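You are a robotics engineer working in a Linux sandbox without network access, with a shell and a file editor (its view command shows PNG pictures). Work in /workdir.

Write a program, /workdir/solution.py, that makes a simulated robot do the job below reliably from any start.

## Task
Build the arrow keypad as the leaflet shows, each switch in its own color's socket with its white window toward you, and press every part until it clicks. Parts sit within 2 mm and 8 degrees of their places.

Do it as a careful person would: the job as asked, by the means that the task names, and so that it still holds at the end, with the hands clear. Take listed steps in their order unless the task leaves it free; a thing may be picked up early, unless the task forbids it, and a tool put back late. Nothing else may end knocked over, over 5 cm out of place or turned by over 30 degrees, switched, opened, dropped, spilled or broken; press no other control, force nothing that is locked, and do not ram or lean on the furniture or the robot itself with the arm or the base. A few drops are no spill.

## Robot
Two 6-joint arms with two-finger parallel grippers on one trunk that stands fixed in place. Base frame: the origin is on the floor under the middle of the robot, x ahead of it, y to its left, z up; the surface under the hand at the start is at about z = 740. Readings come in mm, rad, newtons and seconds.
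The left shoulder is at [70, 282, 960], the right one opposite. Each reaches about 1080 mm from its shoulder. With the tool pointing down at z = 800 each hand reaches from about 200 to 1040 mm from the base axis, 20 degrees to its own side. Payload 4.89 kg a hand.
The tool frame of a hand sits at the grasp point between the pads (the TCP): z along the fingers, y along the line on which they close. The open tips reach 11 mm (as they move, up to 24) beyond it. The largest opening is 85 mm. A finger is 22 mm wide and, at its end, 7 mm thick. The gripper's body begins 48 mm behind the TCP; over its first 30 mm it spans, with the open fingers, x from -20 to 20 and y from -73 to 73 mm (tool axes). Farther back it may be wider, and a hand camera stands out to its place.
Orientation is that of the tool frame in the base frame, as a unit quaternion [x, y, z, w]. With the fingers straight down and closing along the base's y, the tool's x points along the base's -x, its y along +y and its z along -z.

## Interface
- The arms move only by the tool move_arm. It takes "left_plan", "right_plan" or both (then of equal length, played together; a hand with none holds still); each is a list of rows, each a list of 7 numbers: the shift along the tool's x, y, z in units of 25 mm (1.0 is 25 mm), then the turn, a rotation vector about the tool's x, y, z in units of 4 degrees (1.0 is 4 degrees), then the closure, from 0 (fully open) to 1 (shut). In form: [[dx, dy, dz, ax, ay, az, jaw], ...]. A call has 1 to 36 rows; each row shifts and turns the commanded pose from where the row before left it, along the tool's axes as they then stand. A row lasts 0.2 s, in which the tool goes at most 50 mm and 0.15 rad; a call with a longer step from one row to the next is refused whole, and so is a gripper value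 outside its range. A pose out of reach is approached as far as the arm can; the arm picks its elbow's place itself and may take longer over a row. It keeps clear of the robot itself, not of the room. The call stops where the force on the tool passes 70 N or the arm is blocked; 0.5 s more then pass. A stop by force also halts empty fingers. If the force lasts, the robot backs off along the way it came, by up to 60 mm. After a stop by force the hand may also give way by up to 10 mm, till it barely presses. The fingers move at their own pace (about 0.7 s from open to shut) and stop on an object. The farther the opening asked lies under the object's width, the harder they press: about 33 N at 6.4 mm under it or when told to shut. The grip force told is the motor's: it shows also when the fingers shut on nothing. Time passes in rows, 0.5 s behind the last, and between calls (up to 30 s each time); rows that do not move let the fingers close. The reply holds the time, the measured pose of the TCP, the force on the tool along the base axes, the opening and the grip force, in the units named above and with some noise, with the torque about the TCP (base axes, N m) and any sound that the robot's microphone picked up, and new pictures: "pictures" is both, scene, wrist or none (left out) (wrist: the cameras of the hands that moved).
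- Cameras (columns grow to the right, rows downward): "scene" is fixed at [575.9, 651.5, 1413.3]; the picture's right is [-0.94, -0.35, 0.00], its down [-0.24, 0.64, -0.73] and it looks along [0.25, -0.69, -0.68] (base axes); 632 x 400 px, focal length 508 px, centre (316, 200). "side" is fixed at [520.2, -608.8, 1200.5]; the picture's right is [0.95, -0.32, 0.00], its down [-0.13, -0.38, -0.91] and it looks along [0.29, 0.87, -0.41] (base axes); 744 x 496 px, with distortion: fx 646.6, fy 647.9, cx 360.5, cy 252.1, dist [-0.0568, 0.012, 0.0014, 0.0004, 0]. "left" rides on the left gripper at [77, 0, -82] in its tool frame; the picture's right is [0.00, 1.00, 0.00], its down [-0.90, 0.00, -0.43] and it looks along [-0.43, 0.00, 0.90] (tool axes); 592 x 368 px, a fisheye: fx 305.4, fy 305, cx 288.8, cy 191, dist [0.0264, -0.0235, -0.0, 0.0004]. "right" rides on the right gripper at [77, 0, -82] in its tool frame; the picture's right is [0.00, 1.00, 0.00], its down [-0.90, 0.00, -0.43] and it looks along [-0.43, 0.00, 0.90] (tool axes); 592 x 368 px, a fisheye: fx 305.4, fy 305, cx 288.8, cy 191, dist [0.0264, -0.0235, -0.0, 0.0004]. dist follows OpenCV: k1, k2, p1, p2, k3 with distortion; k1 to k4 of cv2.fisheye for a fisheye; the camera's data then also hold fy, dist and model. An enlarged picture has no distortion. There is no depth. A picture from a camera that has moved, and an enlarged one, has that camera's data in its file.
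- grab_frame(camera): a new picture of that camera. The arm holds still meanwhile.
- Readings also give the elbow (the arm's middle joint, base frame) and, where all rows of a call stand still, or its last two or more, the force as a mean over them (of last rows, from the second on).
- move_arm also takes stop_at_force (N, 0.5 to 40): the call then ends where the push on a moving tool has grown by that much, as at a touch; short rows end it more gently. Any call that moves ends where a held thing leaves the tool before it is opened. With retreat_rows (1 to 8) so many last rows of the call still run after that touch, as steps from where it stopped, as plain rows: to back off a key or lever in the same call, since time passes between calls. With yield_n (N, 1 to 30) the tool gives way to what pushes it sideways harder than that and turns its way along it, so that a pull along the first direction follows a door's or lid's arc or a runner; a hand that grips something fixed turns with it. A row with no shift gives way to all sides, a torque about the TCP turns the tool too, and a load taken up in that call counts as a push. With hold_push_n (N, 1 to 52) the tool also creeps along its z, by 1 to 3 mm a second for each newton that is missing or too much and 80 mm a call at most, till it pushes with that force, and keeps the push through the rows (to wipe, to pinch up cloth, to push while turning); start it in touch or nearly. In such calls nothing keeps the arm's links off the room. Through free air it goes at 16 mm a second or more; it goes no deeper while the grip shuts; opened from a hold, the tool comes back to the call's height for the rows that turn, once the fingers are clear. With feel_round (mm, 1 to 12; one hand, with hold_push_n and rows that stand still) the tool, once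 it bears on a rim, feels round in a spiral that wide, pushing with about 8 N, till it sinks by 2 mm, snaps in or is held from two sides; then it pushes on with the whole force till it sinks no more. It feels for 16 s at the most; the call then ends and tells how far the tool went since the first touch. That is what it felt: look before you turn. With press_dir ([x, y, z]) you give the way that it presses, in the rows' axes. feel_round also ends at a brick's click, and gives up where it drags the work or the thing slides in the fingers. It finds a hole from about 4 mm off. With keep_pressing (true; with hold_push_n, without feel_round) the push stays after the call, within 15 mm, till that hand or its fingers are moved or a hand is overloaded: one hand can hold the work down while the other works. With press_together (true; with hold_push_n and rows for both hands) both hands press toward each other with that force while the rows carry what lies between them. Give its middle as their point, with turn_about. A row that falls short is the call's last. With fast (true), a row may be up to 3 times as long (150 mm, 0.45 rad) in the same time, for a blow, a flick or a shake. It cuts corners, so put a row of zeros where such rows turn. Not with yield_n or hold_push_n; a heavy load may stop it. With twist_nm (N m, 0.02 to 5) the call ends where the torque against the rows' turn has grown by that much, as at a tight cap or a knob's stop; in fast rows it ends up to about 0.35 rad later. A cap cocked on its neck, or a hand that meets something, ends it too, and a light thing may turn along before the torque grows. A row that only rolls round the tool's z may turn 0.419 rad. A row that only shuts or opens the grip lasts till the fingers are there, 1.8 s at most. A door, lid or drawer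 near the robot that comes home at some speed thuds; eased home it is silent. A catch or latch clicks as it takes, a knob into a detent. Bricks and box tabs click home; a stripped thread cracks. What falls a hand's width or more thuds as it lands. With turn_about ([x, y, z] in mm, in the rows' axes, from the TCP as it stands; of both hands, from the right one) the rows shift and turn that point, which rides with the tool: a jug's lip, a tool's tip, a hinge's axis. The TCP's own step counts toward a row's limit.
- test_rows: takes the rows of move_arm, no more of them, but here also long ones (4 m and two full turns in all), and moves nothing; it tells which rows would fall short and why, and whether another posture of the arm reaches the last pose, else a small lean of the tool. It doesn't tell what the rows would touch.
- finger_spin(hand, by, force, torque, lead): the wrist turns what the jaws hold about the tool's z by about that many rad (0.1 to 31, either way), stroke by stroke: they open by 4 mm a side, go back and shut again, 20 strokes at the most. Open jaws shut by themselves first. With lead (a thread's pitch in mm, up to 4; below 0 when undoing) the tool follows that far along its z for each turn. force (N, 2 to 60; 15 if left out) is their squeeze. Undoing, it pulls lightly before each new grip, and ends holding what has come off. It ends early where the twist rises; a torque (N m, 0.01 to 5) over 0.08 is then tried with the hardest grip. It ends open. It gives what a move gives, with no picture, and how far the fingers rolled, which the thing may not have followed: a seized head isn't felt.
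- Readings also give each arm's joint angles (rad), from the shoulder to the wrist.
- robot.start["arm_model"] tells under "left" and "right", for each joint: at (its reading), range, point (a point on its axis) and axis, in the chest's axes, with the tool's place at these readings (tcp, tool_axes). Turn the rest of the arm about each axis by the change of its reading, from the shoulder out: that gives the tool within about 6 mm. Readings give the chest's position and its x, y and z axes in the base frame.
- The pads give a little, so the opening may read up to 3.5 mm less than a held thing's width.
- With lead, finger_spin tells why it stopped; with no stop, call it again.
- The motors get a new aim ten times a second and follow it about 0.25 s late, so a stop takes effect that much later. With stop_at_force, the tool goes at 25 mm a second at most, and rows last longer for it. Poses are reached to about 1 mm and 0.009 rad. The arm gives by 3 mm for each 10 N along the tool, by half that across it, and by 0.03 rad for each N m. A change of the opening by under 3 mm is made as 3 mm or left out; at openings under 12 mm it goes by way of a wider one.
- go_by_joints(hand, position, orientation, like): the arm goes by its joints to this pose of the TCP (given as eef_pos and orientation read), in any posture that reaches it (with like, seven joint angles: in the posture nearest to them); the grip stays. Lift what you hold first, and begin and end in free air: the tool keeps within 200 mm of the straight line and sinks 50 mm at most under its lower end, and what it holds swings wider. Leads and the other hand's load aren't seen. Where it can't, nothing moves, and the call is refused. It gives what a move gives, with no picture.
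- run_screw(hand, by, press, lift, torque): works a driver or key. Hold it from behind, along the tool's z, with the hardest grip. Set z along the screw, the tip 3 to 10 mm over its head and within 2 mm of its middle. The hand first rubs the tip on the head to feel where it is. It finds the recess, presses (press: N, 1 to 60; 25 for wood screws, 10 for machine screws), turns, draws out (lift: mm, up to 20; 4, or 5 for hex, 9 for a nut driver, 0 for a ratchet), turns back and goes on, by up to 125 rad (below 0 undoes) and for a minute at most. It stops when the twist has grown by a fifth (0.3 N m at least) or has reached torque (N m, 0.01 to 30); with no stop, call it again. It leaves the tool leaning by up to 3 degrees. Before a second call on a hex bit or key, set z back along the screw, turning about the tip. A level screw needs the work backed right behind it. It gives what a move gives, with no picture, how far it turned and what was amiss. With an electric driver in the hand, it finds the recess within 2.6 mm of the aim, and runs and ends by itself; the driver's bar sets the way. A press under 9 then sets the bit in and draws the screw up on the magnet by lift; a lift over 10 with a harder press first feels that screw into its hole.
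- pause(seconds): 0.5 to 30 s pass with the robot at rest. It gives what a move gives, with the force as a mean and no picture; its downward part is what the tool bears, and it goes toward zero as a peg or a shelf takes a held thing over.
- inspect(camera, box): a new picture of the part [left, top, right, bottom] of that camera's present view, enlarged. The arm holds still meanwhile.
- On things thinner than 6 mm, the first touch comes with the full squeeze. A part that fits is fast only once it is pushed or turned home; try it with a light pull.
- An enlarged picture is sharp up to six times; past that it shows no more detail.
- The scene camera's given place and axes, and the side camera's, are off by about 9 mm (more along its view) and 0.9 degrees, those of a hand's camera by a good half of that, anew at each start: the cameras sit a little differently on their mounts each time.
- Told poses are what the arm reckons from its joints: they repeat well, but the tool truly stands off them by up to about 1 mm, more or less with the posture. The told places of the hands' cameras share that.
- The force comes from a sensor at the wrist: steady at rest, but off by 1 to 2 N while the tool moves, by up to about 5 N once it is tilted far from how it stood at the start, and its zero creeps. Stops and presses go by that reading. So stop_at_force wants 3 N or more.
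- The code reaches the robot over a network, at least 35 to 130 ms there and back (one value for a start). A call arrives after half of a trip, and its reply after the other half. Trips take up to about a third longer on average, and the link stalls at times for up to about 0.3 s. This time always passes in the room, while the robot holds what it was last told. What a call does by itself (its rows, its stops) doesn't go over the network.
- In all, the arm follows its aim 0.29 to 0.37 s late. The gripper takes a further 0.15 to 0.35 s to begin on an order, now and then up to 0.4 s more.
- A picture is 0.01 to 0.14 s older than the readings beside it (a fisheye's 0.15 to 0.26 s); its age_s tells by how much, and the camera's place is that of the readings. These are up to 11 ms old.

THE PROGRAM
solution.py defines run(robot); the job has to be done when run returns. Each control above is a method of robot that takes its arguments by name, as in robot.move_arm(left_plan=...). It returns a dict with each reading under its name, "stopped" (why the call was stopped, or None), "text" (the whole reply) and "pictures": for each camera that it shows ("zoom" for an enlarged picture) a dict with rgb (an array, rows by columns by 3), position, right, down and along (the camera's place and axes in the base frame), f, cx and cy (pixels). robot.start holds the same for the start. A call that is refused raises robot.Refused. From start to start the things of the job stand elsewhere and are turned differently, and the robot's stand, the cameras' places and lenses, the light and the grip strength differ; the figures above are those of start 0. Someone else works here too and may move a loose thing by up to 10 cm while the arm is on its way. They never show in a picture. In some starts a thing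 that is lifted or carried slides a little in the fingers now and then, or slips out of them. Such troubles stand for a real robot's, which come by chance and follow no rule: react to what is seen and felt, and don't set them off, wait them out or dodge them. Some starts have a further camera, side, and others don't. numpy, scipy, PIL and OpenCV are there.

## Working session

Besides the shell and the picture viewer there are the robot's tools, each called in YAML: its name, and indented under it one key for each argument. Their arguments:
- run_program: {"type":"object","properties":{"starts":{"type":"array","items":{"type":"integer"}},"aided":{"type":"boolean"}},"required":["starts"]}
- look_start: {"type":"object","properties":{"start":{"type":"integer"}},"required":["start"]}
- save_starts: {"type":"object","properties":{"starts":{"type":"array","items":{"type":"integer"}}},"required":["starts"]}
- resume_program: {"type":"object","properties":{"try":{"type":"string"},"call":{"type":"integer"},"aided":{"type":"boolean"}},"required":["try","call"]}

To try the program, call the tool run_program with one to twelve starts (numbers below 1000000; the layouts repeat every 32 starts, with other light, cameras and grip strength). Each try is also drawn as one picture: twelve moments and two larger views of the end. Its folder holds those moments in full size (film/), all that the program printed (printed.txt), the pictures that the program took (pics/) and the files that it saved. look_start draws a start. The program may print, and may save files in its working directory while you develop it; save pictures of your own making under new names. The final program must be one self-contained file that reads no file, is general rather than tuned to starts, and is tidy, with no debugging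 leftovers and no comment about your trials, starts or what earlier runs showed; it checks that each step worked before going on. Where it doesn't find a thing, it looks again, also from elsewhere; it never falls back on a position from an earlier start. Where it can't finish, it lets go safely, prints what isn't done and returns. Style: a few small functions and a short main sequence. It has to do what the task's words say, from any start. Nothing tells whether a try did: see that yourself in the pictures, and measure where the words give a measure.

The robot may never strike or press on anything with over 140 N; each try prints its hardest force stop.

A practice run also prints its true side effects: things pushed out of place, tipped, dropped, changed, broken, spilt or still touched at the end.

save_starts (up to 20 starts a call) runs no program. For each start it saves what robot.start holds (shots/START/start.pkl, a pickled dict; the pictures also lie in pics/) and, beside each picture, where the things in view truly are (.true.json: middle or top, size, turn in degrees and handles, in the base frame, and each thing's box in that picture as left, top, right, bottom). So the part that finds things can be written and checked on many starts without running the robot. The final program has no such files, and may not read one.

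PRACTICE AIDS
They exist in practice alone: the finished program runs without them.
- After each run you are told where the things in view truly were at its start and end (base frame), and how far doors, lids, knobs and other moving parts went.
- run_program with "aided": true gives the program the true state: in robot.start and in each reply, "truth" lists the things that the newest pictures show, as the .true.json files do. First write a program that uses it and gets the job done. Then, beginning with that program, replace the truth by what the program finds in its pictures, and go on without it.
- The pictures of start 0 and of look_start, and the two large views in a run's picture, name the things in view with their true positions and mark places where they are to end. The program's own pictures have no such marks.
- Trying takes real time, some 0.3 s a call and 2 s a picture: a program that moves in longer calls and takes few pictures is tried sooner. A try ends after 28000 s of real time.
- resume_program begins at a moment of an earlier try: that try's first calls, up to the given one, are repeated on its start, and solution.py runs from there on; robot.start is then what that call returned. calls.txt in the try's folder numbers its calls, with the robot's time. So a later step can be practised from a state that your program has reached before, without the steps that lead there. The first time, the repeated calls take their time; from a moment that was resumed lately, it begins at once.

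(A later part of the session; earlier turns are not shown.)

```bash
cd /workdir && cat src/e_parts.py src/f_bench.py
```

```text
# ---------------------------------------------------------------- the parts and how to hold them

class Part:
    """A thing of the kit.

    faces: (direction in degrees, width, length) of each pair of faces to grip, which span the heights in band;
    tips: the height of the fingertips in a straight grip; rests: tilts at which it may be set down, best first;
    seat: its place on the case; heights: how far above that it meets its socket, how far the hand guides it, and
    where it is safely in; top: the height of the face to press on.
    """

    def __init__(self, name, colours, model, symmetry, faces, band, tips, rests=(), seat=(0, 0, 0),
                 heights=(0, 0, 0), top=0, middle=(0, 0)):
        self.name, self.colours, self.model, self.symmetry = name, colours.split(), model, symmetry
        self.faces, self.band, self.tips, self.middle, self.rests = faces, band, tips, middle, rests
        self.seat, (self.entry, self.guided, self.inside), self.top = shift(*seat), heights, top
        self.round = symmetry == 1
        self.twins = ([np.eye(4), shift(z=top) @ turn(X, 180)] if self.round
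                      else [turn(Z, a) for a in range(0, 360, symmetry)])
        self.needs, self.pose, self.done, self.tried = None, None, False, []

    @property
    def centre(self):
        return apply(self.pose, self.model.centre)

    def take(self, part):
        """Makes a mounted part a piece of this one."""
        T = inv(self.pose) @ part.pose
        self.model = Model(self.model.pieces + [(colour, apply(T, corners)) for colour, corners in part.model.pieces], 1.5)
        part.done = True

    def straight_grips(self):
        """Tool poses in the part's frame with the fingers along its axis, each with the width that they close on."""
        return [(shift(*self.middle, self.tips + tip_of(width)) @ turn(Z, direction + side) @ DOWN, width)
                for direction, width, _ in self.faces for side in (-90, 90)]

    def slanted_grips(self):
        """Grips from all round the closing line, each with its width and with how well it covers the faces (0 to 1)."""
        for (direction, width, length), side, pitch in itertools.product(self.faces, (-90, 90), range(-180, 180, 6)):
            base = shift(*self.middle, np.mean(self.band)) @ turn(Z, direction + side) @ DOWN @ turn(Y, pitch)
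            if (self.pose @ base)[2, 2] > -0.4:
                continue
            face = [(x, 0, z) for x in np.linspace(-length / 2, length / 2, 13) for z in np.linspace(*self.band, 5)]
            x, _, z = apply(turn(Y, -pitch), face - np.mean(self.band) * Z).T
            for across, deep in itertools.product((0, -3, 3, -6, 6, -9, 9, -13, 13), (-5, -3, -1, 1, 2.5, 4, 6)):
                inside = np.hypot(np.maximum(abs(x - across) - 6.5, 0), np.maximum(z - deep + 4.5, 0)) < 4
                cover = min(inside.mean() * max(length / 15, 1), 1)
                if cover > 0.25:
                    yield base @ shift(across, 0, deep - tip_of(width)), width, cover - 0.005 * abs(across)


def make_case():
    return Part("case", "white", Model(case_pieces(), 1.5), 360, [(0, 42.4, 15)], (2, 8.5), 1.8, middle=DISPLAY_AT)


def make_parts():
    """The parts in the leaflet's order."""
    modules = [Part("display", "blue black orange", Model(display_pieces()), 180, [(90, 26, 44), (0, 44, 26)], (0, 1.5), -1.8,
                    (0, 15, 30, 60, 79), (*DISPLAY_AT, 10.8), (5.9, 4.5, 1.2), 3.95),
               Part("controller", "purple black", Model(controller_pieces()), 180, [(0, 21, 51), (90, 51.6, 21)], (0, 1.5),
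                    -1.5, (0, 15, 30, 79), (*CONTROLLER_AT, 10.8), (5.9, 4.5, 1.2), 2.6)]
    switches = [Part(f"{colour} switch", colour, Model(switch_pieces(colour)), 90, [(0, 15.6, 15), (90, 15.6, 15)], (0, 2.5),
                     -1.2, (0, 75), (*place, 0), (8.3, 0.3, 3), 10.3) for colour, place in SOCKETS.items()]
    keycaps = [Part(f"{colour} keycap", colour, Model(keycap_pieces(colour)), 90, [(0, 18, 16), (90, 18, 16)], (0, 4), 1.3,
                    (0, 12, 24, 105), (*place, 7), (3.3, -1, 2.2), 12.1) for colour, place in SOCKETS.items()]
    knobs = [Part(f"{name} knob", "black", Model(knob_pieces()), 1, [(a, 20, 0) for a in range(0, 180, 30)], (2, 14), 4,
                  (0, 10, 90), (*place, 3), (10, 0.5, 4), 15.8) for name, place in zip(("back", "front"), SHAFTS)]
    for keycap, switch in zip(keycaps, switches):
        keycap.needs = switch
    return modules + switches + keycaps + knobs


# ---------------------------------------------------------------- the bench

class Unfinished(Exception):
    """A step can't be done."""


def solid(*pieces):
    return Model([("rough", corners) for corners in pieces], spacing=1000)


MAT_MODEL = Model([("teal", box(-120, 120, -220, 220, -0.1, 0)), ("rough", box(-121, 121, -221, 221, -12, -0.1))], 6)
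SWITCH_RACK = solid(box(-63, -34, 98, 215, -1, 6))
NEIGHBOURS = solid(box(-125, 135, -700, -228, -10, 1), box(-90, 90, -330, -234, 0, 66), box(-80, 50, -600, -330, 0, 100),
                   box(-150, 75, 319, 800, -10, 1), box(103, 400, 222, 800, -10, 6), box(112, 400, 238, 800, 0, 56),
                   box(135, 400, 308, 800, 0, 152), box(185, 400, 330, 800, 0, 420))
LEAFLET = solid(np.vstack([box(0, 200, -900, 222, -1, 10), box(180, 200, -900, 222, -1, 270)]))
TABLE_FRONT, GIVE = -400, 1.5


class Bench:
    """What is known of the table, and the moves that keep clear of it."""

    def __init__(self, robot):
        self.hands = [Hand(robot, side) for side in ("left", "right")]
        self.case, self.parts = make_case(), make_parts()
        self.mat = self.leaflet = self.busy = None

    def fixtures(self):
        if self.mat is None:
            return []
        return [(MAT_MODEL, self.mat @ shift(z=-GIVE)), (SWITCH_RACK, self.mat), (NEIGHBOURS, self.mat),
                (LEAFLET, self.leaflet)]

    def loose(self, but=None):
        """The (model, pose) of the case and of the parts whose places are known."""
        return [(part.model, part.pose) for part in [self.case] + self.parts
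                if part.pose is not None and not part.done and part is not but]

    def room(self, points, radii=0.0, but=None):
        """The least distance of the balls from all things."""
        radii = radii + np.zeros(len(points))
        least = (points[:, 2] - radii).min() - TABLE + GIVE
        for model, T in self.fixtures() + self.loose(but):
            near = np.linalg.norm(points - apply(T, model.centre), axis=1) - radii < model.radius + least
            if near.any():
                least = min(least, (model.distance(T, points[near]) - radii[near]).min())
        return least

    def fits(self, hand, poses, opening, but=None, margin=0.0):
        """Whether the hand reaches the poses without touching anything."""
        return (all(hand.stretch(T) < 1 for T in poses)
                and all(self.room(*hand.balls(T, opening), but) > margin for T in poses))

    def free_spots(self, size, near, but):
        """Flat places in both hands' reach with room for a thing of this size (x, y), the best first."""
        points = PLAN[::3, ::3] + MAT * Z
        x, y, _ = np.moveaxis(apply(inv(self.mat), points), -1, 0)
        rim = np.maximum(abs(x) - 120, abs(y) - 220)
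        clear = np.min([model.distance(T, points.reshape(-1, 3)).reshape(x.shape)
                        for model, T in self.fixtures()[1:] + self.loose(but)]
                       + [x - TABLE_FRONT, np.where(rim > 0, rim, np.inf)], axis=0)
        reach = np.max([np.linalg.norm(points - hand.shoulder, axis=-1) for hand in self.hands], axis=0)
        outline = np.ones(np.array(size, int) // 12 * 2 + 1)
        clear, flat = cv2.erode(clear, outline), cv2.erode(abs(rim), outline) > 8
        merit = (np.minimum(clear, 55) + 12 * (rim < 0) - 0.03 * np.linalg.norm(points - near, axis=-1)
                 - 0.3 * np.maximum(reach - 820, 0) - 0.3 * np.maximum(420 - points[..., 0], 0))
        merit[~flat | (clear < 8)] = -np.inf
        points[rim > 0, 2], spots = TABLE, []
        while len(spots) < 5 and np.isfinite(merit.max()):
            spots.append(points.reshape(-1, 3)[merit.argmax()])
            merit[np.linalg.norm(points - spots[-1], axis=-1) < 50] = -np.inf
        return spots

    # moving about

    def nearest_hand(self, place):
        return min(self.hands, key=lambda hand: np.linalg.norm(hand.shoulder - place) - 60 * (hand is self.busy))

    def park(self, hand):
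        self.lift_over(hand, shift(380, 560 * np.sign(hand.shoulder[1]), 1060) @ DOWN)

    def travel(self, hand, goal):
        """Takes the hand to a pose in free air, once the other is out of the way. Returns whether it got there."""
        if hand is not self.busy:
            self.park(self.hands[hand is self.hands[0]])
            self.busy = hand
        return self.lift_over(hand, goal)

    def lift_over(self, hand, goal):
        """Goes up, across and down, by the lowest way that is clear."""
        opening = max(hand.opening, 85.2 * (1 - hand.jaw))

        def room(T):
            load = self.room(apply(T @ hand.held, hand.load.model.edges[::8, :3])) if hand.load else np.inf
            return min(self.room(*hand.balls(T, opening)), load) if hand.stretch(T) < 1.02 else -100

        def raised(T, height, back):
            return shift(-back, 0, max(height - T[2, 3], 0)) @ T

        enough, ways = min(room(hand.aim), room(goal), 12) - 1, []
        for height, back in itertools.product(MAT + np.array([80, 110, 150, 210, 290]), (0, 80)):
            stops = [hand.aim, raised(hand.aim, height, 0), raised(hand.aim, height, back), raised(goal, height, back),
                     raised(goal, height, 0), goal]
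            poses = [T for a, b in zip(stops, stops[1:]) if max(apart(a, b)) > 0.01 for T in hand.path(a, b, 30)]
            ways.append((poses, min(map(room, poses), default=enough)))
            if ways[-1][1] >= enough:
                break
        poses, least = best_of(ways)
        return least > min(enough, 0) - 2 and hand.play(poses + [goal] * 3)

    # looking

    def view(self, hand, target, radius):
        view = hand.picture(target, radius)
        view.blockers += self.loose()
        return view

    def viewpoints(self, hand, target, lean, distance, but):
        """Tool poses from which the camera sees the target at about this lean, each with a cost."""
        for more, heading, further in itertools.product((0, 13, -13), range(0, 360, 30), (0, 50)):
            T = turn(Z, heading) @ turn(Y, CAMERA_LEAN - lean - more) @ DOWN
            sight = (T @ CAMERA)[:3, 2]
            T = shift(*target - (distance + further) * sight - (T @ CAMERA)[:3, 3]) @ T
            if self.fits(hand, [T], 70, margin=12):
                hidden = self.room(target - np.outer(np.arange(10, 120, 5), sight), but=but) < 0
                yield T, 0.6 * abs(more) + 0.2 * further + 40 * hidden

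    def look(self, hand, target, radius, leans=(35, 35), distance=165, but=None):
        """Enlarged views of the target from well separated directions, one for each lean from the vertical."""
        options, views = {lean: list(self.viewpoints(hand, target, lean, distance, but)) for lean in set(leans)}, []
        hand.open_to(70)
        for lean in leans:
            costs = [cost + 0.06 * abs(hand.roll(T) - hand.roll(hand.aim))
                     - 0.55 * min([90] + [apart(T, view.tool)[1] for view in views]) for T, cost in options[lean]]
            if any(self.travel(hand, options[lean][index][0]) for index in np.argsort(costs)[:3]):
                views.append(self.view(hand, target, radius))
        return views

    def touch(self, hand, spot):
        """The height at which the closed fingertips meet something near a spot, or None."""
        tools = [shift(*spot) @ turn(Z, heading) @ shift(z=tip_of(0)) @ DOWN for heading in range(0, 360, 45)]
        tools = [T for T in tools if self.fits(hand, [shift(z=4) @ T, shift(z=30) @ T], 0)]
        hand.open_to(0)
        if not tools or not self.travel(hand, shift(z=15) @ min(tools, key=lambda T: apart(T, hand.aim)[1])):
            return None
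        missed = hand.move(shift(z=-8) @ hand.aim, step=8, stop_at_force=4) and hand.move(
            shift(z=-14) @ hand.aim, step=1, stop_at_force=4)
        height = hand.pose[2, 3] - tip_of(0)
        hand.move(shift(z=25) @ hand.aim)
        return None if missed else height

    def overlook(self, places, heading):
        """Whole pictures from high above the places, or from as near to them as the hands get."""
        views = []
        for place in sorted(places, key=lambda place: self.nearest_hand((*place[:2], MAT)) is not self.busy):
            hand = self.nearest_hand((*place[:2], MAT))
            poses = [shift(place[0] - back, place[1], 1030) @ turn(Z, heading) @ DOWN for back in range(0, 300, 30)]
            pose = next((T for T in poses if self.fits(hand, [T], 85, margin=30)), None)
            hand.open_to(85.2)
            if pose is not None and self.travel(hand, pose):
                views.append(hand.picture())
                views[-1].blockers += self.fixtures()[2:]
        return views

    def survey(self, attempt):
        """Pictures of the whole work area; each further attempt looks from other places."""
        heading, aside = ((0, 0), (40, -90), (-40, 90))[attempt % 3]
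        if self.mat is None:
            self.find_fixtures(self.overlook([(490, 150 + aside), (490, -190 + aside)], heading))
        if self.mat is None:
            return []
        places = [(x, y + aside, 0) for x in (-250, -30) for y in (190, -120)]
        return self.overlook(apply(self.mat, places), heading)

    def find_fixtures(self, views):
        """Finds the mat and the foot of the leaflet, if the views show them."""
        rim = [(side * 120, y, side, 0) for side in (-1, 1) for y in range(-200, 201, 50)]
        rim += [(x, side * 220, 0, side) for side in (-1, 1) for x in range(-100, 101, 25)]
        probes = [("teal", sign, x - 3 * sign * u, y - 3 * sign * v) for x, y, u, v in rim for sign in (1, -1)]
        mat, score = match(views, MAT, probes, range(-6, 7, 2), 3)
        if score > 0.2:
            self.mat = refine(views, MAT_MODEL, mat, (8, 6, 4), ((10, 10, 0.01), (0.01, 0.01, 3)))[0]
            x, y, _ = np.moveaxis(apply(inv(self.mat), PLAN), -1, 0)
            probes = [("white", sign, 4 * sign, y) for y in range(-180, 181, 20) for sign in (1, -1)]
            for view in views:
                view.blockers = view.blockers[:2]
            self.leaflet = match(views, TABLE, probes, range(-8, 9), 2, (x > 124) & (x < 230) & (abs(y) < 3))[0]

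    def work_area(self):
        """The cells of the plan in which things of the kit may lie."""
        points = PLAN.reshape(-1, 3) + MAT * Z
        clear = [model.distance(T, points) > 0 for model, T in self.fixtures()[2:]]
        return np.all(clear + [apply(inv(self.mat), points)[:, 0] > TABLE_FRONT], axis=0).reshape(PLAN.shape[:2])

    def spot_case(self, views):
        """The case's rough pose in survey pictures, or None."""
        probes = [("white", 1, x, y) for x, y in ((-78, -20), (-78, 20), (-60, 40), (-60, -40), (-37, 38), (-37, 10),
                                                  (-37, -15), (-37, -40), (-10, 0), (36, -5), (40, 40), (40, 15), (70, 8),
                                                  (60, -38), (78, -25))]
        probes += [("white", -0.7, x, y) for x in (-70, -25, 25, 70) for y in (-60, 60)]
        probes += [("white", -0.7, x, y) for x in (-94, 94) for y in (-35, 0, 35)]
        probes += [("white", -1, x, y) for x, y in [*SOCKETS.values(), (-69, 0), (-51, 15), (-69, -15), (-21, 31)]]
        T, score = match(views, MAT + 17, probes, range(0, 360, 5), 3, self.work_area())
        return T if score > 0.25 else None

    def measure_case(self, hand, guess, calibrate=False):
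        """Fits the case to close views, and with calibrate the camera's mount too. Returns whether that worked."""
        case, spans = self.case, (12, 9, 7, 5, 4, 3, 2, 1.2, 0.9, 0.9)
        case.pose = guess
        views = self.look(hand, guess[:3, 3], 100, (8, 48, 48, 8) if calibrate else (30, 30), 200, case)
        for x, y in ((0, 0), (10, 0), (-10, 0), (0, 10), (0, -10)) if len(views) > 1 + calibrate else ():
            for view in views:
                view.camera = view.tool @ CAMERA @ hand.mount
            case.pose, found = refine(views, case.model, shift(x, y) @ guess, spans, calibrate=calibrate)
            if found > 0.6:
                spot = apply(case.pose, BARE_PLATE)
                felt = self.touch(hand, spot) if calibrate else None
                if felt is not None and abs(felt - spot[2]) < 5:
                    start = shift(z=felt - spot[2]) @ case.pose
                    case.pose = refine(views, case.model, start, spans[4:], ((5, 5, 0.01), 2), True)[0]
                hand.mount = inv(views[0].tool @ CAMERA) @ views[0].camera
                return True
        return False

    def find_case(self, calibrate=False):
        """Looks for the case, and with calibrate measures on it how both cameras sit."""
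        for attempt in range(4):
            views = self.survey(attempt)
            guess = self.spot_case(views) if views else None
            if guess is not None:
                first = self.nearest_hand(guess[:3, 3])
                others = [hand for hand in self.hands if calibrate and hand is not first]
                if self.measure_case(first, guess, calibrate) and all(
                        self.measure_case(hand, self.case.pose, True) for hand in others):
                    return
        raise Unfinished("the case was not found")

    def refind_case(self, hand):
        if self.case.pose is None or not self.measure_case(hand, self.case.pose):
            self.find_case()

    def identify(self, place, wanted):
        """Looks closely at a place and notes the pose of the one of the wanted parts that lies there, if any."""
        radius, hand = max(part.model.radius for part in wanted) + 16, self.nearest_hand(place)
        for leans, enough in (((35, 35), 0.74), ((22, 40, 40, 40), 0.62)):
            views = self.look(hand, place, radius, leans)
            if not views:
                break
            (part, T), score = recognise(views, wanted, place)
            if score > enough:
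                spin = np.degrees(np.arctan2(-T[2, 0], T[2, 1])) if tilt_of(T) > 3 else -yaw_of(T)
                part.pose = T @ turn(Z, spin * part.round)
                return True
            if score < 0.4:
                break
        return False

    def find_parts(self, attempt=0):
        """Surveys the table: forgets the parts that have gone and identifies those that are new."""
        views, looked = self.survey(attempt), []
        self.find_fixtures(views)
        parts = [part for part in self.parts if not part.done and all(part is not hand.load for hand in self.hands)]
        found = list(blobs(views, {part.colours[0] for part in parts}, self.work_area() | (attempt > 1)))
        for part in parts:
            if part.pose is not None and not any(
                    view.explained(points, part.colours[:1], [(part.model, part.pose)], 2).sum() >= LEAST_CELLS
                    for colour, view, points in found if colour == part.colours[0]):
                part.pose = None
        found.sort(key=lambda blob: (blob[0] == "black", np.linalg.norm(blob[2][0] - blob[1].eye)))
        for colour, view, points in found:
            wanted = [part for part in parts if part.pose is None and colour == part.colours[0]]
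            points = points[~view.explained(points, [colour], self.loose(), 4)]
            if wanted and len(points) >= LEAST_CELLS:
                place = points.mean(0)
                if all(its != colour or np.linalg.norm(place - other) > 15 for its, other in looked):
                    looked.append((colour, place))
                    self.identify(place, wanted)

    def locate(self, part):
        """Finds a part anew: where it was last, else anywhere. If it lies on the case, the case is measured too."""
        place, part.pose = None if part.pose is None else part.centre, None
        if place is not None:
            self.identify(place, [part])
        for attempt in range(3):
            if part.pose is None:
                self.find_parts(attempt)
        if part.pose is None:
            raise Unfinished("it was not found")
        if self.case.model.distance(self.case.pose, [part.centre - 18 * Z, part.centre - 5 * Z]).min() < 4:
            self.refind_case(self.busy)
```

```bash
cd /workdir && cat src/g_actions.py
```

```text
# ---------------------------------------------------------------- choosing grips

HOVER, RELEASE, WIDEST_FIRM_GRIP = 35, 5, 50


def slack_at(bench, hand, tool, width, part):
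    """How much wider than width the fingers may be on their way to a grip; 0 if they can't get there."""
    way, slack = [tool @ shift(z=-back) for back in (0, 8, 20, HOVER)], 0
    for wider in (5, 8, 12, 18) if bench.fits(hand, [tool, shift(z=25) @ tool], width, part) else ():
        if not bench.fits(hand, way, width + wider, part):
            break
        slack = wider
    return slack


def seat_for(bench, hand, part, grip, width):
    """The part's pose on the case, if the hand can bring it there in this grip."""
    seats = [bench.case.pose @ part.seat @ turn(Z, spin) for spin in range(0, 360, 30 if part.round else 360)]
    seats = [seat for seat in seats
             if bench.fits(hand, [seat @ shift(z=z) @ grip for z in (2.5, 8, HOVER)], width + RELEASE, part)]
    return min(seats, key=lambda seat: abs(hand.roll(seat @ grip) - hand.roll(bench.case.pose @ turn(Z, 90) @ DOWN)),
               default=None)


def direct_grip(bench, part):
    """The best (hand, grip, width, slack) that takes the part straight to its seat, or None."""
    options = []
    for hand, (grip, width) in itertools.product(bench.hands, part.straight_grips() if tilt_of(part.pose) < 60 else ()):
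        slack = width < WIDEST_FIRM_GRIP and slack_at(bench, hand, part.pose @ grip, width, part)
        seat = seat_for(bench, hand, part, grip, width) if slack else None
        if seat is not None:
            rolls = abs(hand.roll(part.pose @ grip)) + abs(hand.roll(seat @ grip))
            merit = (2 * min(slack, 12) - 0.02 * rolls - 0.3 * width + 2 * (hand is bench.busy)
                     - 40 * max(hand.stretch(seat @ grip) - 0.85, 0) - 8 * part.tried.count((hand, str(grip))))
            options.append(((hand, grip, width, slack), merit))
    return best_of(options)[0] if options else None


def resting(part, attitude):
    """The part's pose when it lies in this attitude on z = 0, with its middle over the origin."""
    return shift(*-apply(attitude, part.model.centre)[:2], -apply(attitude, part.model.corners)[:, 2].min()) @ attitude


def resting_place(bench, hand, part, grip, width, rest, spots):
    """A pose on one of the free spots at which the hand can leave the part, or None."""
    for spot in spots:
        poses = [shift(*spot) @ turn(Z, heading) @ rest for heading in range(0, 360, 30)]
        for T in sorted(poses, key=lambda T: hand.stretch(T @ grip) + abs(hand.roll(T @ grip)) / 1000):
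            if slack_at(bench, hand, T @ grip, width, part) >= 8:
                return T
    return None


def moving_grip(bench, part):
    """The best (hand, grip, width, slack) and free pose that leave the part more upright or more at hand, or None."""
    spots, options = bench.free_spots((2 * part.model.radius,) * 2, part.centre, part), []
    spots = np.roll(spots, -(len(part.tried) // 4), axis=0)
    floor = apply(part.pose, part.model.corners)[:, 2].min()
    tilts = [tilt for tilt in part.rests if tilt < max(tilt_of(part.pose) - 30, 1)]
    for grip, width, cover in [(*straight, 1.2) for straight in part.straight_grips()] + list(part.slanted_grips()):
        balls, radii = gripper_balls(width + RELEASE)
        balls = apply(grip, balls)
        if (apply(part.pose, balls)[:, 2] - radii).min() < floor - 0.5 or (part.pose @ grip)[2, 2] > -0.4:
            continue
        rests = [(rank, turn(grip[:3, 1], sign * tilt)) for rank, tilt in enumerate(tilts) for sign in (1, -1)]
        for rank, attitude in rests + [(len(tilts) + 1, rotated(part.pose))]:
            rest = resting(part, attitude)
            if (apply(rest, balls)[:, 2] - radii).min() > -0.5:
                lean = max(angle((T @ grip)[:3, 2], -Z) for T in (part.pose, rest))
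                options.append((25 * rank + 0.5 * lean - 60 * cover + 0.3 * width, len(options), grip, width, rest))
                break
    hands = sorted(bench.hands, key=lambda hand: hand is not bench.nearest_hand(part.centre))
    for (_, _, grip, width, rest), hand in itertools.product(sorted(options), hands):
        slack = (hand, str(grip)) not in part.tried and slack_at(bench, hand, part.pose @ grip, width, part)
        place = resting_place(bench, hand, part, grip, width, rest, spots) if slack else None
        if place is not None:
            return (hand, grip, width, slack), place
    return None


# ---------------------------------------------------------------- handling

def pick(bench, part, hand, grip, width, slack):
    """Grips the part and lifts it. Returns whether it is in the hand."""
    sure = bool(part.tried)
    part.tried.append((hand, str(grip)))
    hand.open_to(width + min(slack, 11))
    if not bench.travel(hand, part.pose @ grip @ shift(z=-HOVER)):
        return False
    view = bench.view(hand, apply(part.pose, (*part.middle, 4)), min(part.model.radius + 12, 70))
    T, found = refine([view], part.model, part.pose, (2, 1.2, 0.7, 0.5), (0.7, 1))
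    if found > 0.45:
        part.pose = T
    elif not sure:
        return False
    if hand.move(part.pose @ grip, step=15, stop_at_force=6):
        hand.grip(width + 2)
        hand.grip(0)
        if -1.7 < hand.opening - width < 1:
            x, _, z = (inv(hand.pose) @ part.pose @ grip)[:3, 3]
            hand.load, hand.held, part.pose = part, shift(x, 0, z) @ inv(grip), None
            hand.move(shift(z=25) @ hand.aim, step=10)
            return still_holds(hand, width)
        hand.grip(width + slack / 2 + 2.5)
    hand.move(hand.aim @ shift(z=-HOVER), step=15)
    return False


def still_holds(hand, width):
    """Whether the load is still between the fingers; if not, the hand is free again."""
    if hand.opening < width - 6:
        hand.load = None
    return bool(hand.load)


def let_go(hand, wider=RELEASE):
    """Opens gently, notes where the part was left, and draws back."""
    part, hand.load = hand.load, None
    part.pose, width = hand.pose @ hand.held, hand.opening
    for opening in sorted({RELEASE - 1.5, wider}):
        hand.grip(width + opening)
    hand.move(hand.aim @ shift(z=-HOVER), step=8)


def sight_load(hand, view):
    """Measures in a view how the load sits in the fingers. Returns whether it was made out."""
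    model, guess = hand.load.model, view.tool @ hand.held
    T, found = refine([view], model, guess, (2, 1.2, 0.7, 0.5, 0.5), (1, 2))
    if found < 0.7:
        pads = view.tool @ shift(z=18)
        slid = [pads @ shift(x, 0, z) @ turn(Y, pitch) @ inv(pads) @ guess
                for x, z in ((0, 0), (0, 3), (3, 0), (-3, 0), (0, 6)) for pitch in (0, -15, 15)]
        other, more = best_of(refine([view], model, start, (3, 2, 1.2, 0.7, 0.5), (2, 6)) for start in slid)
        if more > found + 0.12:
            T, found = other, more
    if found > 0.35:
        hand.held = inv(view.tool) @ T
    return found > 0.35


def set_down(bench, hand, place, width):
    """Lowers the load to a free pose till it touches, and lets go. Returns whether it got there."""
    if not (bench.travel(hand, shift(z=25) @ place @ inv(hand.held)) and still_holds(hand, width)):
        return False
    if hand.load is not bench.case:
        sight_load(hand, bench.view(hand, apply(hand.pose @ hand.held, hand.load.model.centre), 45))
    tool = place @ inv(hand.held)
    if hand.move(shift(z=6) @ tool, step=10, stop_at_force=6):
        hand.move(shift(z=-0.8) @ tool, step=1, stop_at_force=3)
    if hand.pose[2, 3] > tool[2, 3] + 8:
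        hand.move(shift(z=25) @ hand.aim, step=10)
        return False
    let_go(hand, 8)
    return True


def unload(bench, hand):
    """Leaves the load, if there is one, on a free spot."""
    for attempt in range(3):
        if hand.load and still_holds(hand, 10):
            part, grip, width = hand.load, inv(hand.held), hand.opening
            spots = bench.free_spots((2 * part.model.radius,) * 2, hand.pose[:3, 3], part)[attempt:]
            rests = [resting(part, turn(grip[:3, 1], tilt)) for tilt in sorted(range(-180, 180, 15), key=abs)]
            places = (resting_place(bench, hand, part, grip, width, rest, spots) for rest in rests)
            place = next((place for place in places if place is not None), None)
            if place is not None:
                set_down(bench, hand, place, width)
    if hand.load:
        raise Unfinished(f"there is no place to put the {hand.load.name}")


# ---------------------------------------------------------------- building

def sight_case(bench, view):
    """Corrects the case's pose from a close view. Returns whether it was made out."""
    model, pose = bench.case.model, bench.case.pose
    T, found = refine([view], model, pose, (3, 2, 1.2, 0.7, 0.5, 0.5), ((2, 2, 1), (0.3, 0.3, 2)))
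    if found < 0.55:
        T, found = best_of(refine([view], model, shift(x, y) @ pose, (8, 6, 4, 3, 2, 1.2, 0.7, 0.5), ((9, 9, 1), (0.3, 0.3, 9)))
                           for x in (-9, 0, 9) for y in (-9, 0, 9))
    if found > 0.55:
        bench.case.pose = T
    return found > 0.55


def push_in(hand, seat, width):
    """Pushes the load into its socket, wiggling it where it catches. Returns whether it has entered."""
    part, heard = hand.load, hand.clicks

    def height():
        return (inv(seat) @ hand.pose @ hand.held)[2, 3]

    hand.move(seat @ shift(z=part.entry + 1.5) @ inv(hand.held), step=6)
    hand.move(seat @ shift(z=part.guided) @ inv(hand.held), step=1.5, pressing=True, stop_at_force=20)
    hand.move(hand.pose, step=3)
    for wiggle in (0, 0.7, 1.4):
        if hand.clicks == heard and still_holds(hand, width) and part.inside < height() < part.entry + 2:
            hand.push(23, wiggle)
    return hand.clicks > heard or (still_holds(hand, width) and height() < part.entry - 1)


def insert(bench, hand, width):
    """Guides the load into its socket and lets go. Returns whether it is in."""
    part = hand.load
    for attempt in range(4):
        seat = seat_for(bench, hand, part, inv(hand.held), width)
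        arrived = seat is not None and bench.travel(hand, seat @ shift(z=part.entry + 11) @ inv(hand.held))
        if not (still_holds(hand, width) and arrived):
            return False
        view, held, on_case = bench.view(hand, apply(seat, 10 * Z), 55), hand.held, inv(bench.case.pose) @ seat
        sight_load(hand, view)
        if not sight_case(bench, view):
            bench.refind_case(hand)
        elif max(apart(held, hand.held)) < 3 or attempt:
            if push_in(hand, bench.case.pose @ on_case, width):
                let_go(hand)
                return True
            hand.move(hand.aim @ shift(z=-14), step=7)
    return False


def press(bench, part, firmly):
    """Presses the part in its socket with the closed fingertips; firmly: harder, wiggling, and on its high end."""
    size = np.ptp(part.model.corners[:, :2], axis=0)
    ends = [shift(*side * 0.3 * size * (size > 40)) for side in (-1, 1)]
    spot = max((part.pose @ end for end in ends), key=lambda T: T[2, 3]) if firmly and tilt_of(part.pose) > 2 else part.pose
    spot = shift(*apply(spot, part.top * Z) + tip_of(0) * Z) @ rotated(bench.case.pose)
    tops = [(hand, spot @ turn(Z, spin) @ DOWN) for hand in bench.hands for spin in range(0, 360, 90)]
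    tops = [(hand, top) for hand, top in tops if bench.fits(hand, [top @ shift(z=1), top @ shift(z=-HOVER)], 0, part)]
    if tops:
        hand, top = min(tops, key=lambda option: (option[0] is not bench.busy, apart(option[0].aim, option[1])[1]))
        hand.open_to(0)
        if bench.travel(hand, top @ shift(z=-15)):
            hand.move(top @ shift(z=-0.5), step=8, stop_at_force=6)
            hand.push(*(36, 0.8) if firmly else (26, 0))
        hand.move(top @ shift(z=-HOVER), step=15)


def height_in_socket(bench, part):
    """How far the part's highest end stands above its seat; infinite if it isn't in its socket the right way round."""
    T = inv(bench.case.pose @ part.seat) @ part.pose
    if np.hypot(*T[:2, 3]) < 2.5 and tilt_of(T) < 12 and (part.round or abs(yaw_of(T)) < 8) and T[2, 3] < part.entry:
        return T[2, 3] + 0.5 * part.model.radius * np.sin(np.radians(tilt_of(T)))
    return np.inf


def looks_seated(bench, part):
    """Whether a close look shows the part on its seat."""
    views = bench.look(bench.busy, part.centre, 50, (35,), but=part)
    if not views or not sight_case(bench, views[0]):
        return False
    seat = bench.case.pose @ part.seat @ turn(Z, part.round * yaw_of(inv(bench.case.pose) @ part.pose))
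    part.pose, found = refine(views, part.model, seat, (3, 2, 1.2, 0.7, 0.5), ((0.1, 0.1, 3), 1))
    return found > 0.4 and height_in_socket(bench, part) < 1.5


def clicks(bench):
    return sum(hand.clicks for hand in bench.hands)


def stroke(bench, part, start, way):
    """Sweeps the closed fingertips from a point along a level way, if a hand fits. Returns whether it did."""
    heading = np.degrees(np.arctan2(way[1], way[0]))
    leans = [np.eye(4)] + [turn(apply(turn(Z, side), X), lean) for lean in (18, 32) for side in range(0, 360, 45)]
    for lean, spin, hand in itertools.product(leans, (90, 270, 0, 180), bench.hands):
        tool = shift(*start) @ lean @ turn(Z, heading + spin) @ shift(z=tip_of(0)) @ DOWN
        if (bench.fits(hand, [shift(z=z) @ tool for z in (0, 10, HOVER)], 0)
                and bench.fits(hand, [shift(*share * way) @ tool for share in np.linspace(0, 1, 6)], 0, part)):
            hand.open_to(0)
            if bench.travel(hand, shift(z=HOVER) @ tool):
                if hand.move(tool, step=8, stop_at_force=6):
                    hand.move(shift(*way) @ tool, step=5, stop_at_force=10)
                part.pose = shift(*(hand.pose - tool)[:2, 3]) @ part.pose
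                hand.move(shift(z=HOVER) @ hand.aim, step=15)
                return True
    return False


def shove(bench, part):
    """Slides the part out of a tight corner to where the fingers can get at it."""
    pose, centre, outline = part.pose, part.centre, apply(part.pose, part.model.edges[::4, :3])
    outline[:, 2] = np.maximum(outline[:, 2], outline[:, 2].min() + 3)
    for length, heading in itertools.product((45, 75), range(0, 360, 30)):
        along = apply(turn(Z, heading), X)
        if all(bench.room(outline + step * along, but=part) > -1 for step in range(10, length, 10)):
            part.pose = shift(*(length - 10) * along) @ pose
            helps = direct_grip(bench, part) or moving_grip(bench, part)
            part.pose = pose
            behind = centre + (((outline - centre) @ along).min() - 17) * along
            if helps and stroke(bench, part, (*behind[:2], outline[:, 2].min()), length * along):
                return
    raise Unfinished("the fingers can't get at it")


def rearrange(bench, part):
    """Puts the part, or else a neighbour that is in the way, on a free spot, as upright as it can."""
    bench.find_parts()
    if part.pose is None:
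        return
    near = [(np.linalg.norm(other.centre - part.centre) - other.model.radius, other)
            for other in bench.parts if other.pose is not None and not other.done]
    for distance, thing in sorted(near, key=lambda pair: (pair[1] is not part, pair[0])):
        plan = distance < part.model.radius + 40 and moving_grip(bench, thing)
        if plan:
            (hand, _, width, _), place = plan
            if pick(bench, thing, *plan[0]):
                set_down(bench, hand, place, width)
            return unload(bench, hand)
    shove(bench, part)


def bring(bench, part):
    """Takes the part to its socket, or else to a better place to take it from. Returns whether it is in its socket."""
    plan = direct_grip(bench, part)
    if not plan:
        rearrange(bench, part)
        return False
    done = pick(bench, part, *plan) and insert(bench, plan[0], plan[2])
    unload(bench, plan[0])
    return done


def mount(bench, part):
    """Gets one part home, from wherever it lies."""
    if part.needs and not part.needs.done:
        raise Unfinished(f"the {part.needs.name} is missing")
    heard, presses = clicks(bench), 0
    for attempt in range(14):
        if attempt or part.tried or part.pose is None:
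            bench.locate(part)
        height = height_in_socket(bench, part)
        if (height < 1.5 and clicks(bench) > heard) or (height < 0.8 and presses > 1):
            return bench.case.take(part)
        if np.isinf(height) or presses > 3:
            heard, presses = clicks(bench), 0
            if not bring(bench, part):
                continue
        if clicks(bench) == heard or presses:
            press(bench, part, presses > 0)
        presses += 1
        if clicks(bench) > heard and looks_seated(bench, part):
            return bench.case.take(part)
    raise Unfinished("it didn't go home")


def square_case(bench):
    """Sees that the case lies flat, faces the robot and is in reach; else moves it to a free spot."""
    case, facing = bench.case, turn(Z, -90)
    for attempt in range(5):
        in_reach = all(any(seat_for(bench, hand, part, *grip) is not None for hand in bench.hands
                           for grip in part.straight_grips()) for part in bench.parts)
        if tilt_of(case.pose) < 0.8 and abs(yaw_of(inv(facing) @ case.pose)) < 5 and in_reach:
            return
        places = [shift(*spot + CASE_HEIGHT * Z) @ facing for spot in bench.free_spots((104, 172), case.centre, case)]
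        for place, hand, (grip, width) in itertools.product(places[attempt // 2:], bench.hands, case.straight_grips()):
            slack = min(slack_at(bench, hand, T @ grip, width, case) for T in (case.pose, place))
            if slack:
                if pick(bench, case, hand, grip, width, slack):
                    set_down(bench, hand, place, width)
                unload(bench, hand)
                break
        bench.refind_case(bench.busy)


def run(robot):
    bench = Bench(robot)
    try:
        bench.find_case(calibrate=True)
        bench.find_parts()
        square_case(bench)
        for part in bench.parts:
            try:
                mount(bench, part)
            except Unfinished as trouble:
                print(f"The {part.name} is not mounted: {trouble}.")
                for hand in bench.hands:
                    unload(bench, hand)
    except (Unfinished, robot.Refused) as trouble:
        print(f"Stopped: {trouble}.")
    for hand in bench.hands:
        bench.park(hand)
    missing = [part.name for part in bench.parts if not part.done]
    print("Not done: " + ", ".join(missing) if missing else "The keypad is built.")
```

```bash
cd /workdir && cat src/c_vision.py
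```

```text
# ---------------------------------------------------------------- pictures

LOOKS_LIKE = {"black": "rough bore blue green purple red", "yellow": "orange", "red": "orange", "blue": "purple"}


def colour_masks(rgb):
    """A soft 0..1 picture for each colour of the kit."""
    smooth = cv2.GaussianBlur(rgb, (0, 0), 0.8) + 8
    r, b = np.log(smooth[..., 0] / smooth[..., 1]), np.log(smooth[..., 2] / smooth[..., 1])
    dark = np.log(np.interp(r, (-0.3, -0.12, 0.2, 0.4), (42, 84, 84, 68)) / smooth.max(2)).astype(np.float32)

    def all_of(*margins):
        return np.clip(0.5 + 4 * np.minimum.reduce(margins), 0, 1)

    return {"red": all_of(r - 0.62, b + 0.5 + 0.3 * (r - 1)),
            "yellow": all_of(-0.8 - b, 0.5 - r, r + 0.1),
            "orange": all_of(r - 0.35, 0.85 - r, -0.65 - b),
            "green": all_of(-0.2 - r, -0.36 - b),
            "blue": all_of(b - 0.17, 0.12 - r),
            "purple": all_of(b - 0.15, r - 0.12),
            "teal": all_of(-0.18 - r, b + 0.3, 0.15 - b),
            "white": all_of(-0.5 * dark - 0.05, r + 0.12, 0.24 - r, b + 0.25, 0.12 - b),
            "black": all_of(0.5 * dark, 0.55 - r, b + 0.58, 0.25 - b, 0.75 + r + b)}


class View:
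    """A picture with its camera's corrected pose and the things known to block it."""

    def __init__(self, picture, tool, mount, blockers=()):
        self.lens, self.tool, self.camera = picture, tool, tool @ CAMERA @ mount
        self.rgb = picture["rgb"].astype(np.float32)
        self.masks = colour_masks(self.rgb)
        self.tones = np.log(cv2.GaussianBlur(self.rgb, (0, 0), 0.8) + 25)
        self.blockers = list(blockers)

    @property
    def eye(self):
        return self.camera[:3, 3]

    def read(self, image, points):
        """The image's values where the points (rows x columns x 3) show."""
        uv = project(self.lens, self.camera, points).astype(np.float32)
        return cv2.remap(image, uv, None, cv2.INTER_LINEAR)

    def shows(self, points, but=None):
        """Which points lie inside the picture and unblocked."""
        uv = project(self.lens, self.camera, points)
        seen = ((uv > 4) & (uv < np.array(self.rgb.shape[1::-1]) - 5)).all(-1)
        distance = np.linalg.norm(points - self.eye, axis=-1)
        for model, T in self.blockers:
            if model is not but:
                seen[seen] = model.cast(T, self.eye, points[seen])[1] > distance[seen]
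        return seen

    def explained(self, points, colours, things, within):
        """Which points show within some mm of a piece of the known things that has one of the colours."""
        colours = {*colours, *(alias for colour in colours for alias in LOOKS_LIKE.get(colour, "").split())}
        around = (points + within * np.array([0 * X, X, -X, Y, -Y])[:, None]).reshape(-1, 3)
        hit = np.zeros(len(around), bool)
        for model, T in things:
            hit |= np.isin(model.colours, list(colours))[model.cast(T, self.eye, around)[0]]
        return hit.reshape(5, -1).any(0)

    def screen(self, centre, radius, count):
        """A square grid of points around centre that faces the camera."""
        across = unit(np.cross(self.camera[:3, 1], centre - self.eye))
        down = unit(np.cross(centre - self.eye, across))
        steps = np.linspace(-radius, radius, count)
        return centre + steps[:, None, None] * down + steps[None, :, None] * across


def told_camera(picture):
    T = shift(*picture["position"])
    T[:3, :3] = Rotation.from_matrix(np.column_stack([picture[k] for k in ("right", "down", "along")])).as_matrix()
    return T


def project(lens, camera, points):
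    local = apply(inv(camera), points)
    if lens.get("model") == "fisheye":
        radius = np.hypot(local[..., 0], local[..., 1]) + 1e-9
        angle = np.arctan2(radius, local[..., 2])
        scale = angle * np.polyval([*lens["dist"][::-1], 1], angle ** 2) / radius
    else:
        scale = 1 / np.maximum(local[..., 2], 1)
    return local[..., :2] * scale[..., None] * (lens["f"], lens.get("fy", lens["f"])) + (lens["cx"], lens["cy"])


# ---------------------------------------------------------------- fitting models to pictures

def falls(profiles):
    """By how much each profile falls at each of its inner samples."""
    total = np.cumsum(profiles, axis=1)
    return (2 * total[:, 5:-5] - total[:, :-10] - total[:, 10:]) / 5


def trace(view, model, T, span):
    """Seeks the model's edges within span mm: points, normals, offsets found (mm), weights, which are borders."""
    points, normals, inner, outer = model.outline(T, view.eye)
    keep = view.shows(points - 0.3 * normals, model) & view.shows(points + 0.4 * normals, model)
    points, normals, inner, outer = points[keep], normals[keep], inner[keep], outer[keep]
    if not len(points):
        return points, normals, np.zeros(0), np.zeros(0), np.zeros(0, bool)
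    pixel = np.linalg.norm(points - view.eye, axis=1) / view.lens["f"]
    steps = np.maximum(span, 6 * pixel)[:, None] * np.linspace(-1.25, 1.25, 41)
    lines = points[:, None] + steps[..., None] * normals[:, None]
    border, profile = inner != outer, np.zeros(steps.shape)
    for sign, side in ((-1, outer), (1, inner)):
        for colour in set(side[border]) & set(view.masks):
            use = border & (side == colour)
            profile[use] += sign * view.read(view.masks[colour], lines[use])
    contrast = np.linalg.norm(falls(view.read(view.tones, lines)), axis=2)
    strength = 0.5 * np.tanh(1.5 * falls(profile)) + 0.7 * contrast / (contrast + 0.2)
    best = (strength * np.exp(-0.5 * np.linspace(-0.9, 0.9, 31) ** 2)).argmax(1)
    rows = np.arange(len(points))
    offsets = (steps[rows, best + 5] + steps[rows, best + 6]) / 2
    for _ in range(2 if span < 1 else 0):
        steps = offsets[:, None] + pixel[:, None] * np.linspace(-4, 4, 17)
        colours = view.read(view.rgb, points[:, None] + steps[..., None] * normals[:, None])
        colours -= colours[:, -2:].mean(1, keepdims=True)
        change = colours[:, :2].mean(1, keepdims=True)
        inside = np.clip((colours * change).sum(2) / ((change ** 2).sum(2) + 1e-6), 0, 1)
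        offsets += (inside.sum(1) / 2 - 4.25) * pixel
    return points, normals, offsets, np.clip(2 * strength[rows, best] - 0.35, 0, 1), border


def refine(views, model, T, spans=(3, 2, 1.2, 0.7, 0.5), trust=(30, 60), calibrate=False):
    """Fits the model's pose to the views; returns it with the share of its borders that were found.

    trust: how far off T may be (mm, degrees). calibrate: the views' common camera mount is fitted as well.
    """
    start, shifts, found = T, np.zeros((len(views), 3)), 0.0
    mount = np.repeat([10, 0.03], 3) * (1 if calibrate else 1e-5)
    slack = np.full(shifts.size, 0.3 if len(views) > 1 else 1e-3)
    prior = np.r_[np.broadcast_to(trust[0], 3), np.radians(np.broadcast_to(trust[1], 3)), mount, slack] ** -2.0
    for span in spans:
        traced = []
        for i, view in enumerate(views):
            points, normals, *rest = trace(view, model, shift(*shifts[i]) @ T, span)
            row = np.zeros((len(points), len(prior)))
            row[:, :3] = row[:, 12 + 3 * i:15 + 3 * i] = normals
            row[:, 3:6] = np.cross(points - T[:3, 3], normals)
            row[:, 6:9] = -normals @ view.camera[:3, :3]
            row[:, 9:12] = -np.cross(points - view.eye, normals) @ view.camera[:3, :3]
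            traced.append((row, *rest))
        rows, offsets, weights, border = map(np.concatenate, zip(*traced))
        step, home = np.zeros(len(prior)), np.r_[gap(T, start), np.zeros(6), -shifts.ravel()]
        for scale in span * np.array([1, 0.5, 0.3, 0.2]):
            weight = weights / (1 + ((offsets - rows @ step) / scale) ** 2) ** 2 / (0.6 * span) ** 2
            step = np.linalg.solve(rows.T @ (rows * weight[:, None]) + np.diag(prior),
                                   rows.T @ (weight * offsets) + prior * home)
        T, shifts = nudge(T, step[:6]), shifts + step[12:].reshape(-1, 3)
        for view in views if calibrate else ():
            view.camera = view.camera @ nudge(np.eye(4), step[6:12])
        hits = np.minimum(2 * weights, 1) * (abs(offsets - rows @ step) < 0.2 + 0.15 * span)
        found = hits[border].sum() / max(border.sum(), 20)
    return T, found


def best_of(fits):
    return max(fits, key=lambda fit: fit[1])


class Patch:
    """The blob of given colours that a view shows nearest to a place, on a coarse grid of points."""

    def __init__(self, view, colours, place, radius):
        self.view, self.colours = view, colours
        grid = view.screen(place, radius, 36)
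        self.points = grid.reshape(-1, 3)
        self.seen = view.shows(self.points) & ~view.explained(self.points, colours, view.blockers, 0.5)
        self.mask = (sum(view.read(view.masks[colour], grid) for colour in colours).ravel() > 0.5) & self.seen
        count, labels = cv2.connectedComponents(self.mask.reshape(36, 36).astype(np.uint8))
        nearness = np.exp(-2 * np.sum((self.points - place) ** 2, axis=1) / radius ** 2)
        self.blob = self.mask & (labels.ravel() == np.bincount(labels.ravel(), nearness * self.mask, count).argmax())

    def drawn(self, model, T):
        return np.isin(model.colours, self.colours)[model.cast(T, self.view.eye, self.points)[0]] & self.seen

    def overlap(self, model, T):
        drawn = self.drawn(model, T)
        return (drawn & self.mask).sum() / max((drawn | self.blob).sum(), 1)


def crossing(patches, masks, near):
    """The point nearest to the rays through the middles of the masks."""
    across, total = 0.002 * np.eye(3), 0.002 * near
    for patch, mask in zip(patches, masks):
        if mask.any():
            ray = unit(patch.points[mask].mean(0) - patch.view.eye)
            across, total = across + np.eye(3) - np.outer(ray, ray), total + patch.view.eye - ray * (ray @ patch.view.eye)
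    return np.linalg.solve(across, total)


def attitudes(symmetry, upright):
    """Turns that cover all ways in which a thing can stand or lie, to within some 15 degrees."""
    leans = [np.eye(4)] if upright else [turn(Z, 137.5 * i) @ turn(Y, np.degrees(np.arccos(1 - (2 * i + 1) / 70)))
                                         for i in range(70)]
    return [lean @ turn(Z, spin) for lean in leans for spin in np.arange(0, symmetry, 10 if upright else 22.5)]


def bore_below(views, T, top):
    """From -1 to 1: whether the views show a knob's dark bore at its bottom and a plain face at its top."""
    votes = 0
    for view, (z, sign) in itertools.product(views, ((0, -1), (top, 1))):
        middle, ring = (apply(T, discs((radius, z))) for radius in (1.3, 6))
        if sign * unit(view.eye - ring[0]) @ T[:3, 2] > 0.15 and view.shows(ring).all():
            darker = view.read(view.tones, ring[None]).mean() - view.read(view.tones, middle[None]).mean()
            votes += sign * np.clip(5 * (0.33 - darker), -1, 1)
    return np.clip(votes, -1, 1)


def fit_part(views, part, place, upright):
    """The pose of a part that the views show near a place, and how well it fits them (0 to 1)."""
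    model, reach = part.model, part.model.radius + 5
    for radius in (reach + 8, reach):
        patches = [Patch(view, part.colours, place, radius) for view in views]
        place = crossing(patches, [patch.blob for patch in patches], place)

    def overlap(T):
        return np.mean([patch.overlap(model, T) for patch in patches])

    def fitted(T, spans):
        T, found = refine(views, model, T, spans, (30, (0.05, 0.05, 60) if upright else 60))
        sunk = max(TABLE - 2 - apply(T, model.corners)[:, 2].min(), 0)
        flipped = part.round and 1 - bore_below(views, T, part.top)
        return T, (found + overlap(T)) / 2 - 0.05 * sunk - 0.03 * flipped

    if not any(patch.blob.any() for patch in patches):
        return shift(*place), 0.0
    guesses = [shift(*place) @ T @ shift(*-model.centre) for T in attitudes(part.symmetry, upright)]
    guesses = [shift(*place - crossing(patches, [p.drawn(model, T) for p in patches], place)) @ T for T in guesses]
    guesses = sorted(guesses, key=overlap)[-2 if upright else -10:]
    if overlap(guesses[-1]) < 0.3:
        return shift(*place), 0.0
    fits = sorted((fitted(T, (reach / 7, 2, 1.2, 0.7)) for T in guesses), key=lambda fit: -fit[1])
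    return best_of(fitted(T @ twin, (1.5, 1, 0.7, 0.5)) for T, _ in fits[:3] for twin in part.twins)


def recognise(views, parts, place):
    """Which of the parts the views show near a place, its pose, and how well that fits them."""
    fits = []
    for upright, part in itertools.product((True, False), {tuple(p.model.colours): p for p in parts}.values()):
        T, score = fit_part(views, part, place, upright)
        fits.append(((part, T), score + 0.03 * upright))
        if fits[-1][1] > 0.88:
            break
    return best_of(fits)


# ---------------------------------------------------------------- the table seen from above

CELL, LEAST_CELLS = 2.0, 9
PLAN = np.stack(np.meshgrid(np.arange(280, 1100, CELL), np.arange(-600, 600, CELL), [0.0], indexing="ij"), -1)[:, :, 0]


def plan(views, height):
    """The colour masks of the views laid on the plane at a height, the nearer camera counting for more."""
    points = PLAN + height * Z
    weights = [view.shows(points) * (np.linalg.norm(points - view.eye, axis=-1) / 400) ** -8 for view in views]
    return {colour: (sum(weight * view.read(view.masks[colour], points) for view, weight in zip(views, weights))
                     / (sum(weights) + 1e-6)).astype(np.float32) for colour in views[0].masks}


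def match(views, height, probes, yaws, blur, allowed=1.0):
    """The level pose at which the (colour, weight, x, y) probes find most of their colours."""
    if not views:
        return None, 0.0
    masks = {colour: cv2.GaussianBlur(mask, (0, 0), blur / CELL) for colour, mask in plan(views, height).items()}
    fits = []
    for yaw in yaws:
        score = 0
        for colour, weight, x, y in probes:
            rows, columns, _ = apply(turn(Z, yaw), (x, y, 0)) / CELL
            score += weight * cv2.warpAffine(masks[colour], np.array([[1, 0, -columns], [0, 1, -rows]]), PLAN.shape[1::-1])
        score = score * allowed / sum(max(probe[1], 0) for probe in probes)
        fits.append((shift(*PLAN.reshape(-1, 3)[score.argmax()] + height * Z) @ turn(Z, yaw), score.max()))
    return best_of(fits)


def blobs(views, colours, allowed):
    """(colour, view, points) of each patch of the colours that is as large as a part."""
    for view in views:
        masks = plan([view], MAT + 3)
        for colour in colours:
            mask = ((masks[colour] > 0.5) & allowed).astype(np.uint8)
            mask = cv2.morphologyEx(mask, cv2.MORPH_OPEN, np.ones((5, 5) if colour == "black" else (2, 2)))
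            count, labels, stats, _ = cv2.connectedComponentsWithStats(mask)
            for label in range(1, count):
                if stats[label, 4] >= LEAST_CELLS and stats[label, 2:4].max() * CELL < 90:
                    yield colour, view, PLAN[labels == label] + (MAT + 3) * Z
```

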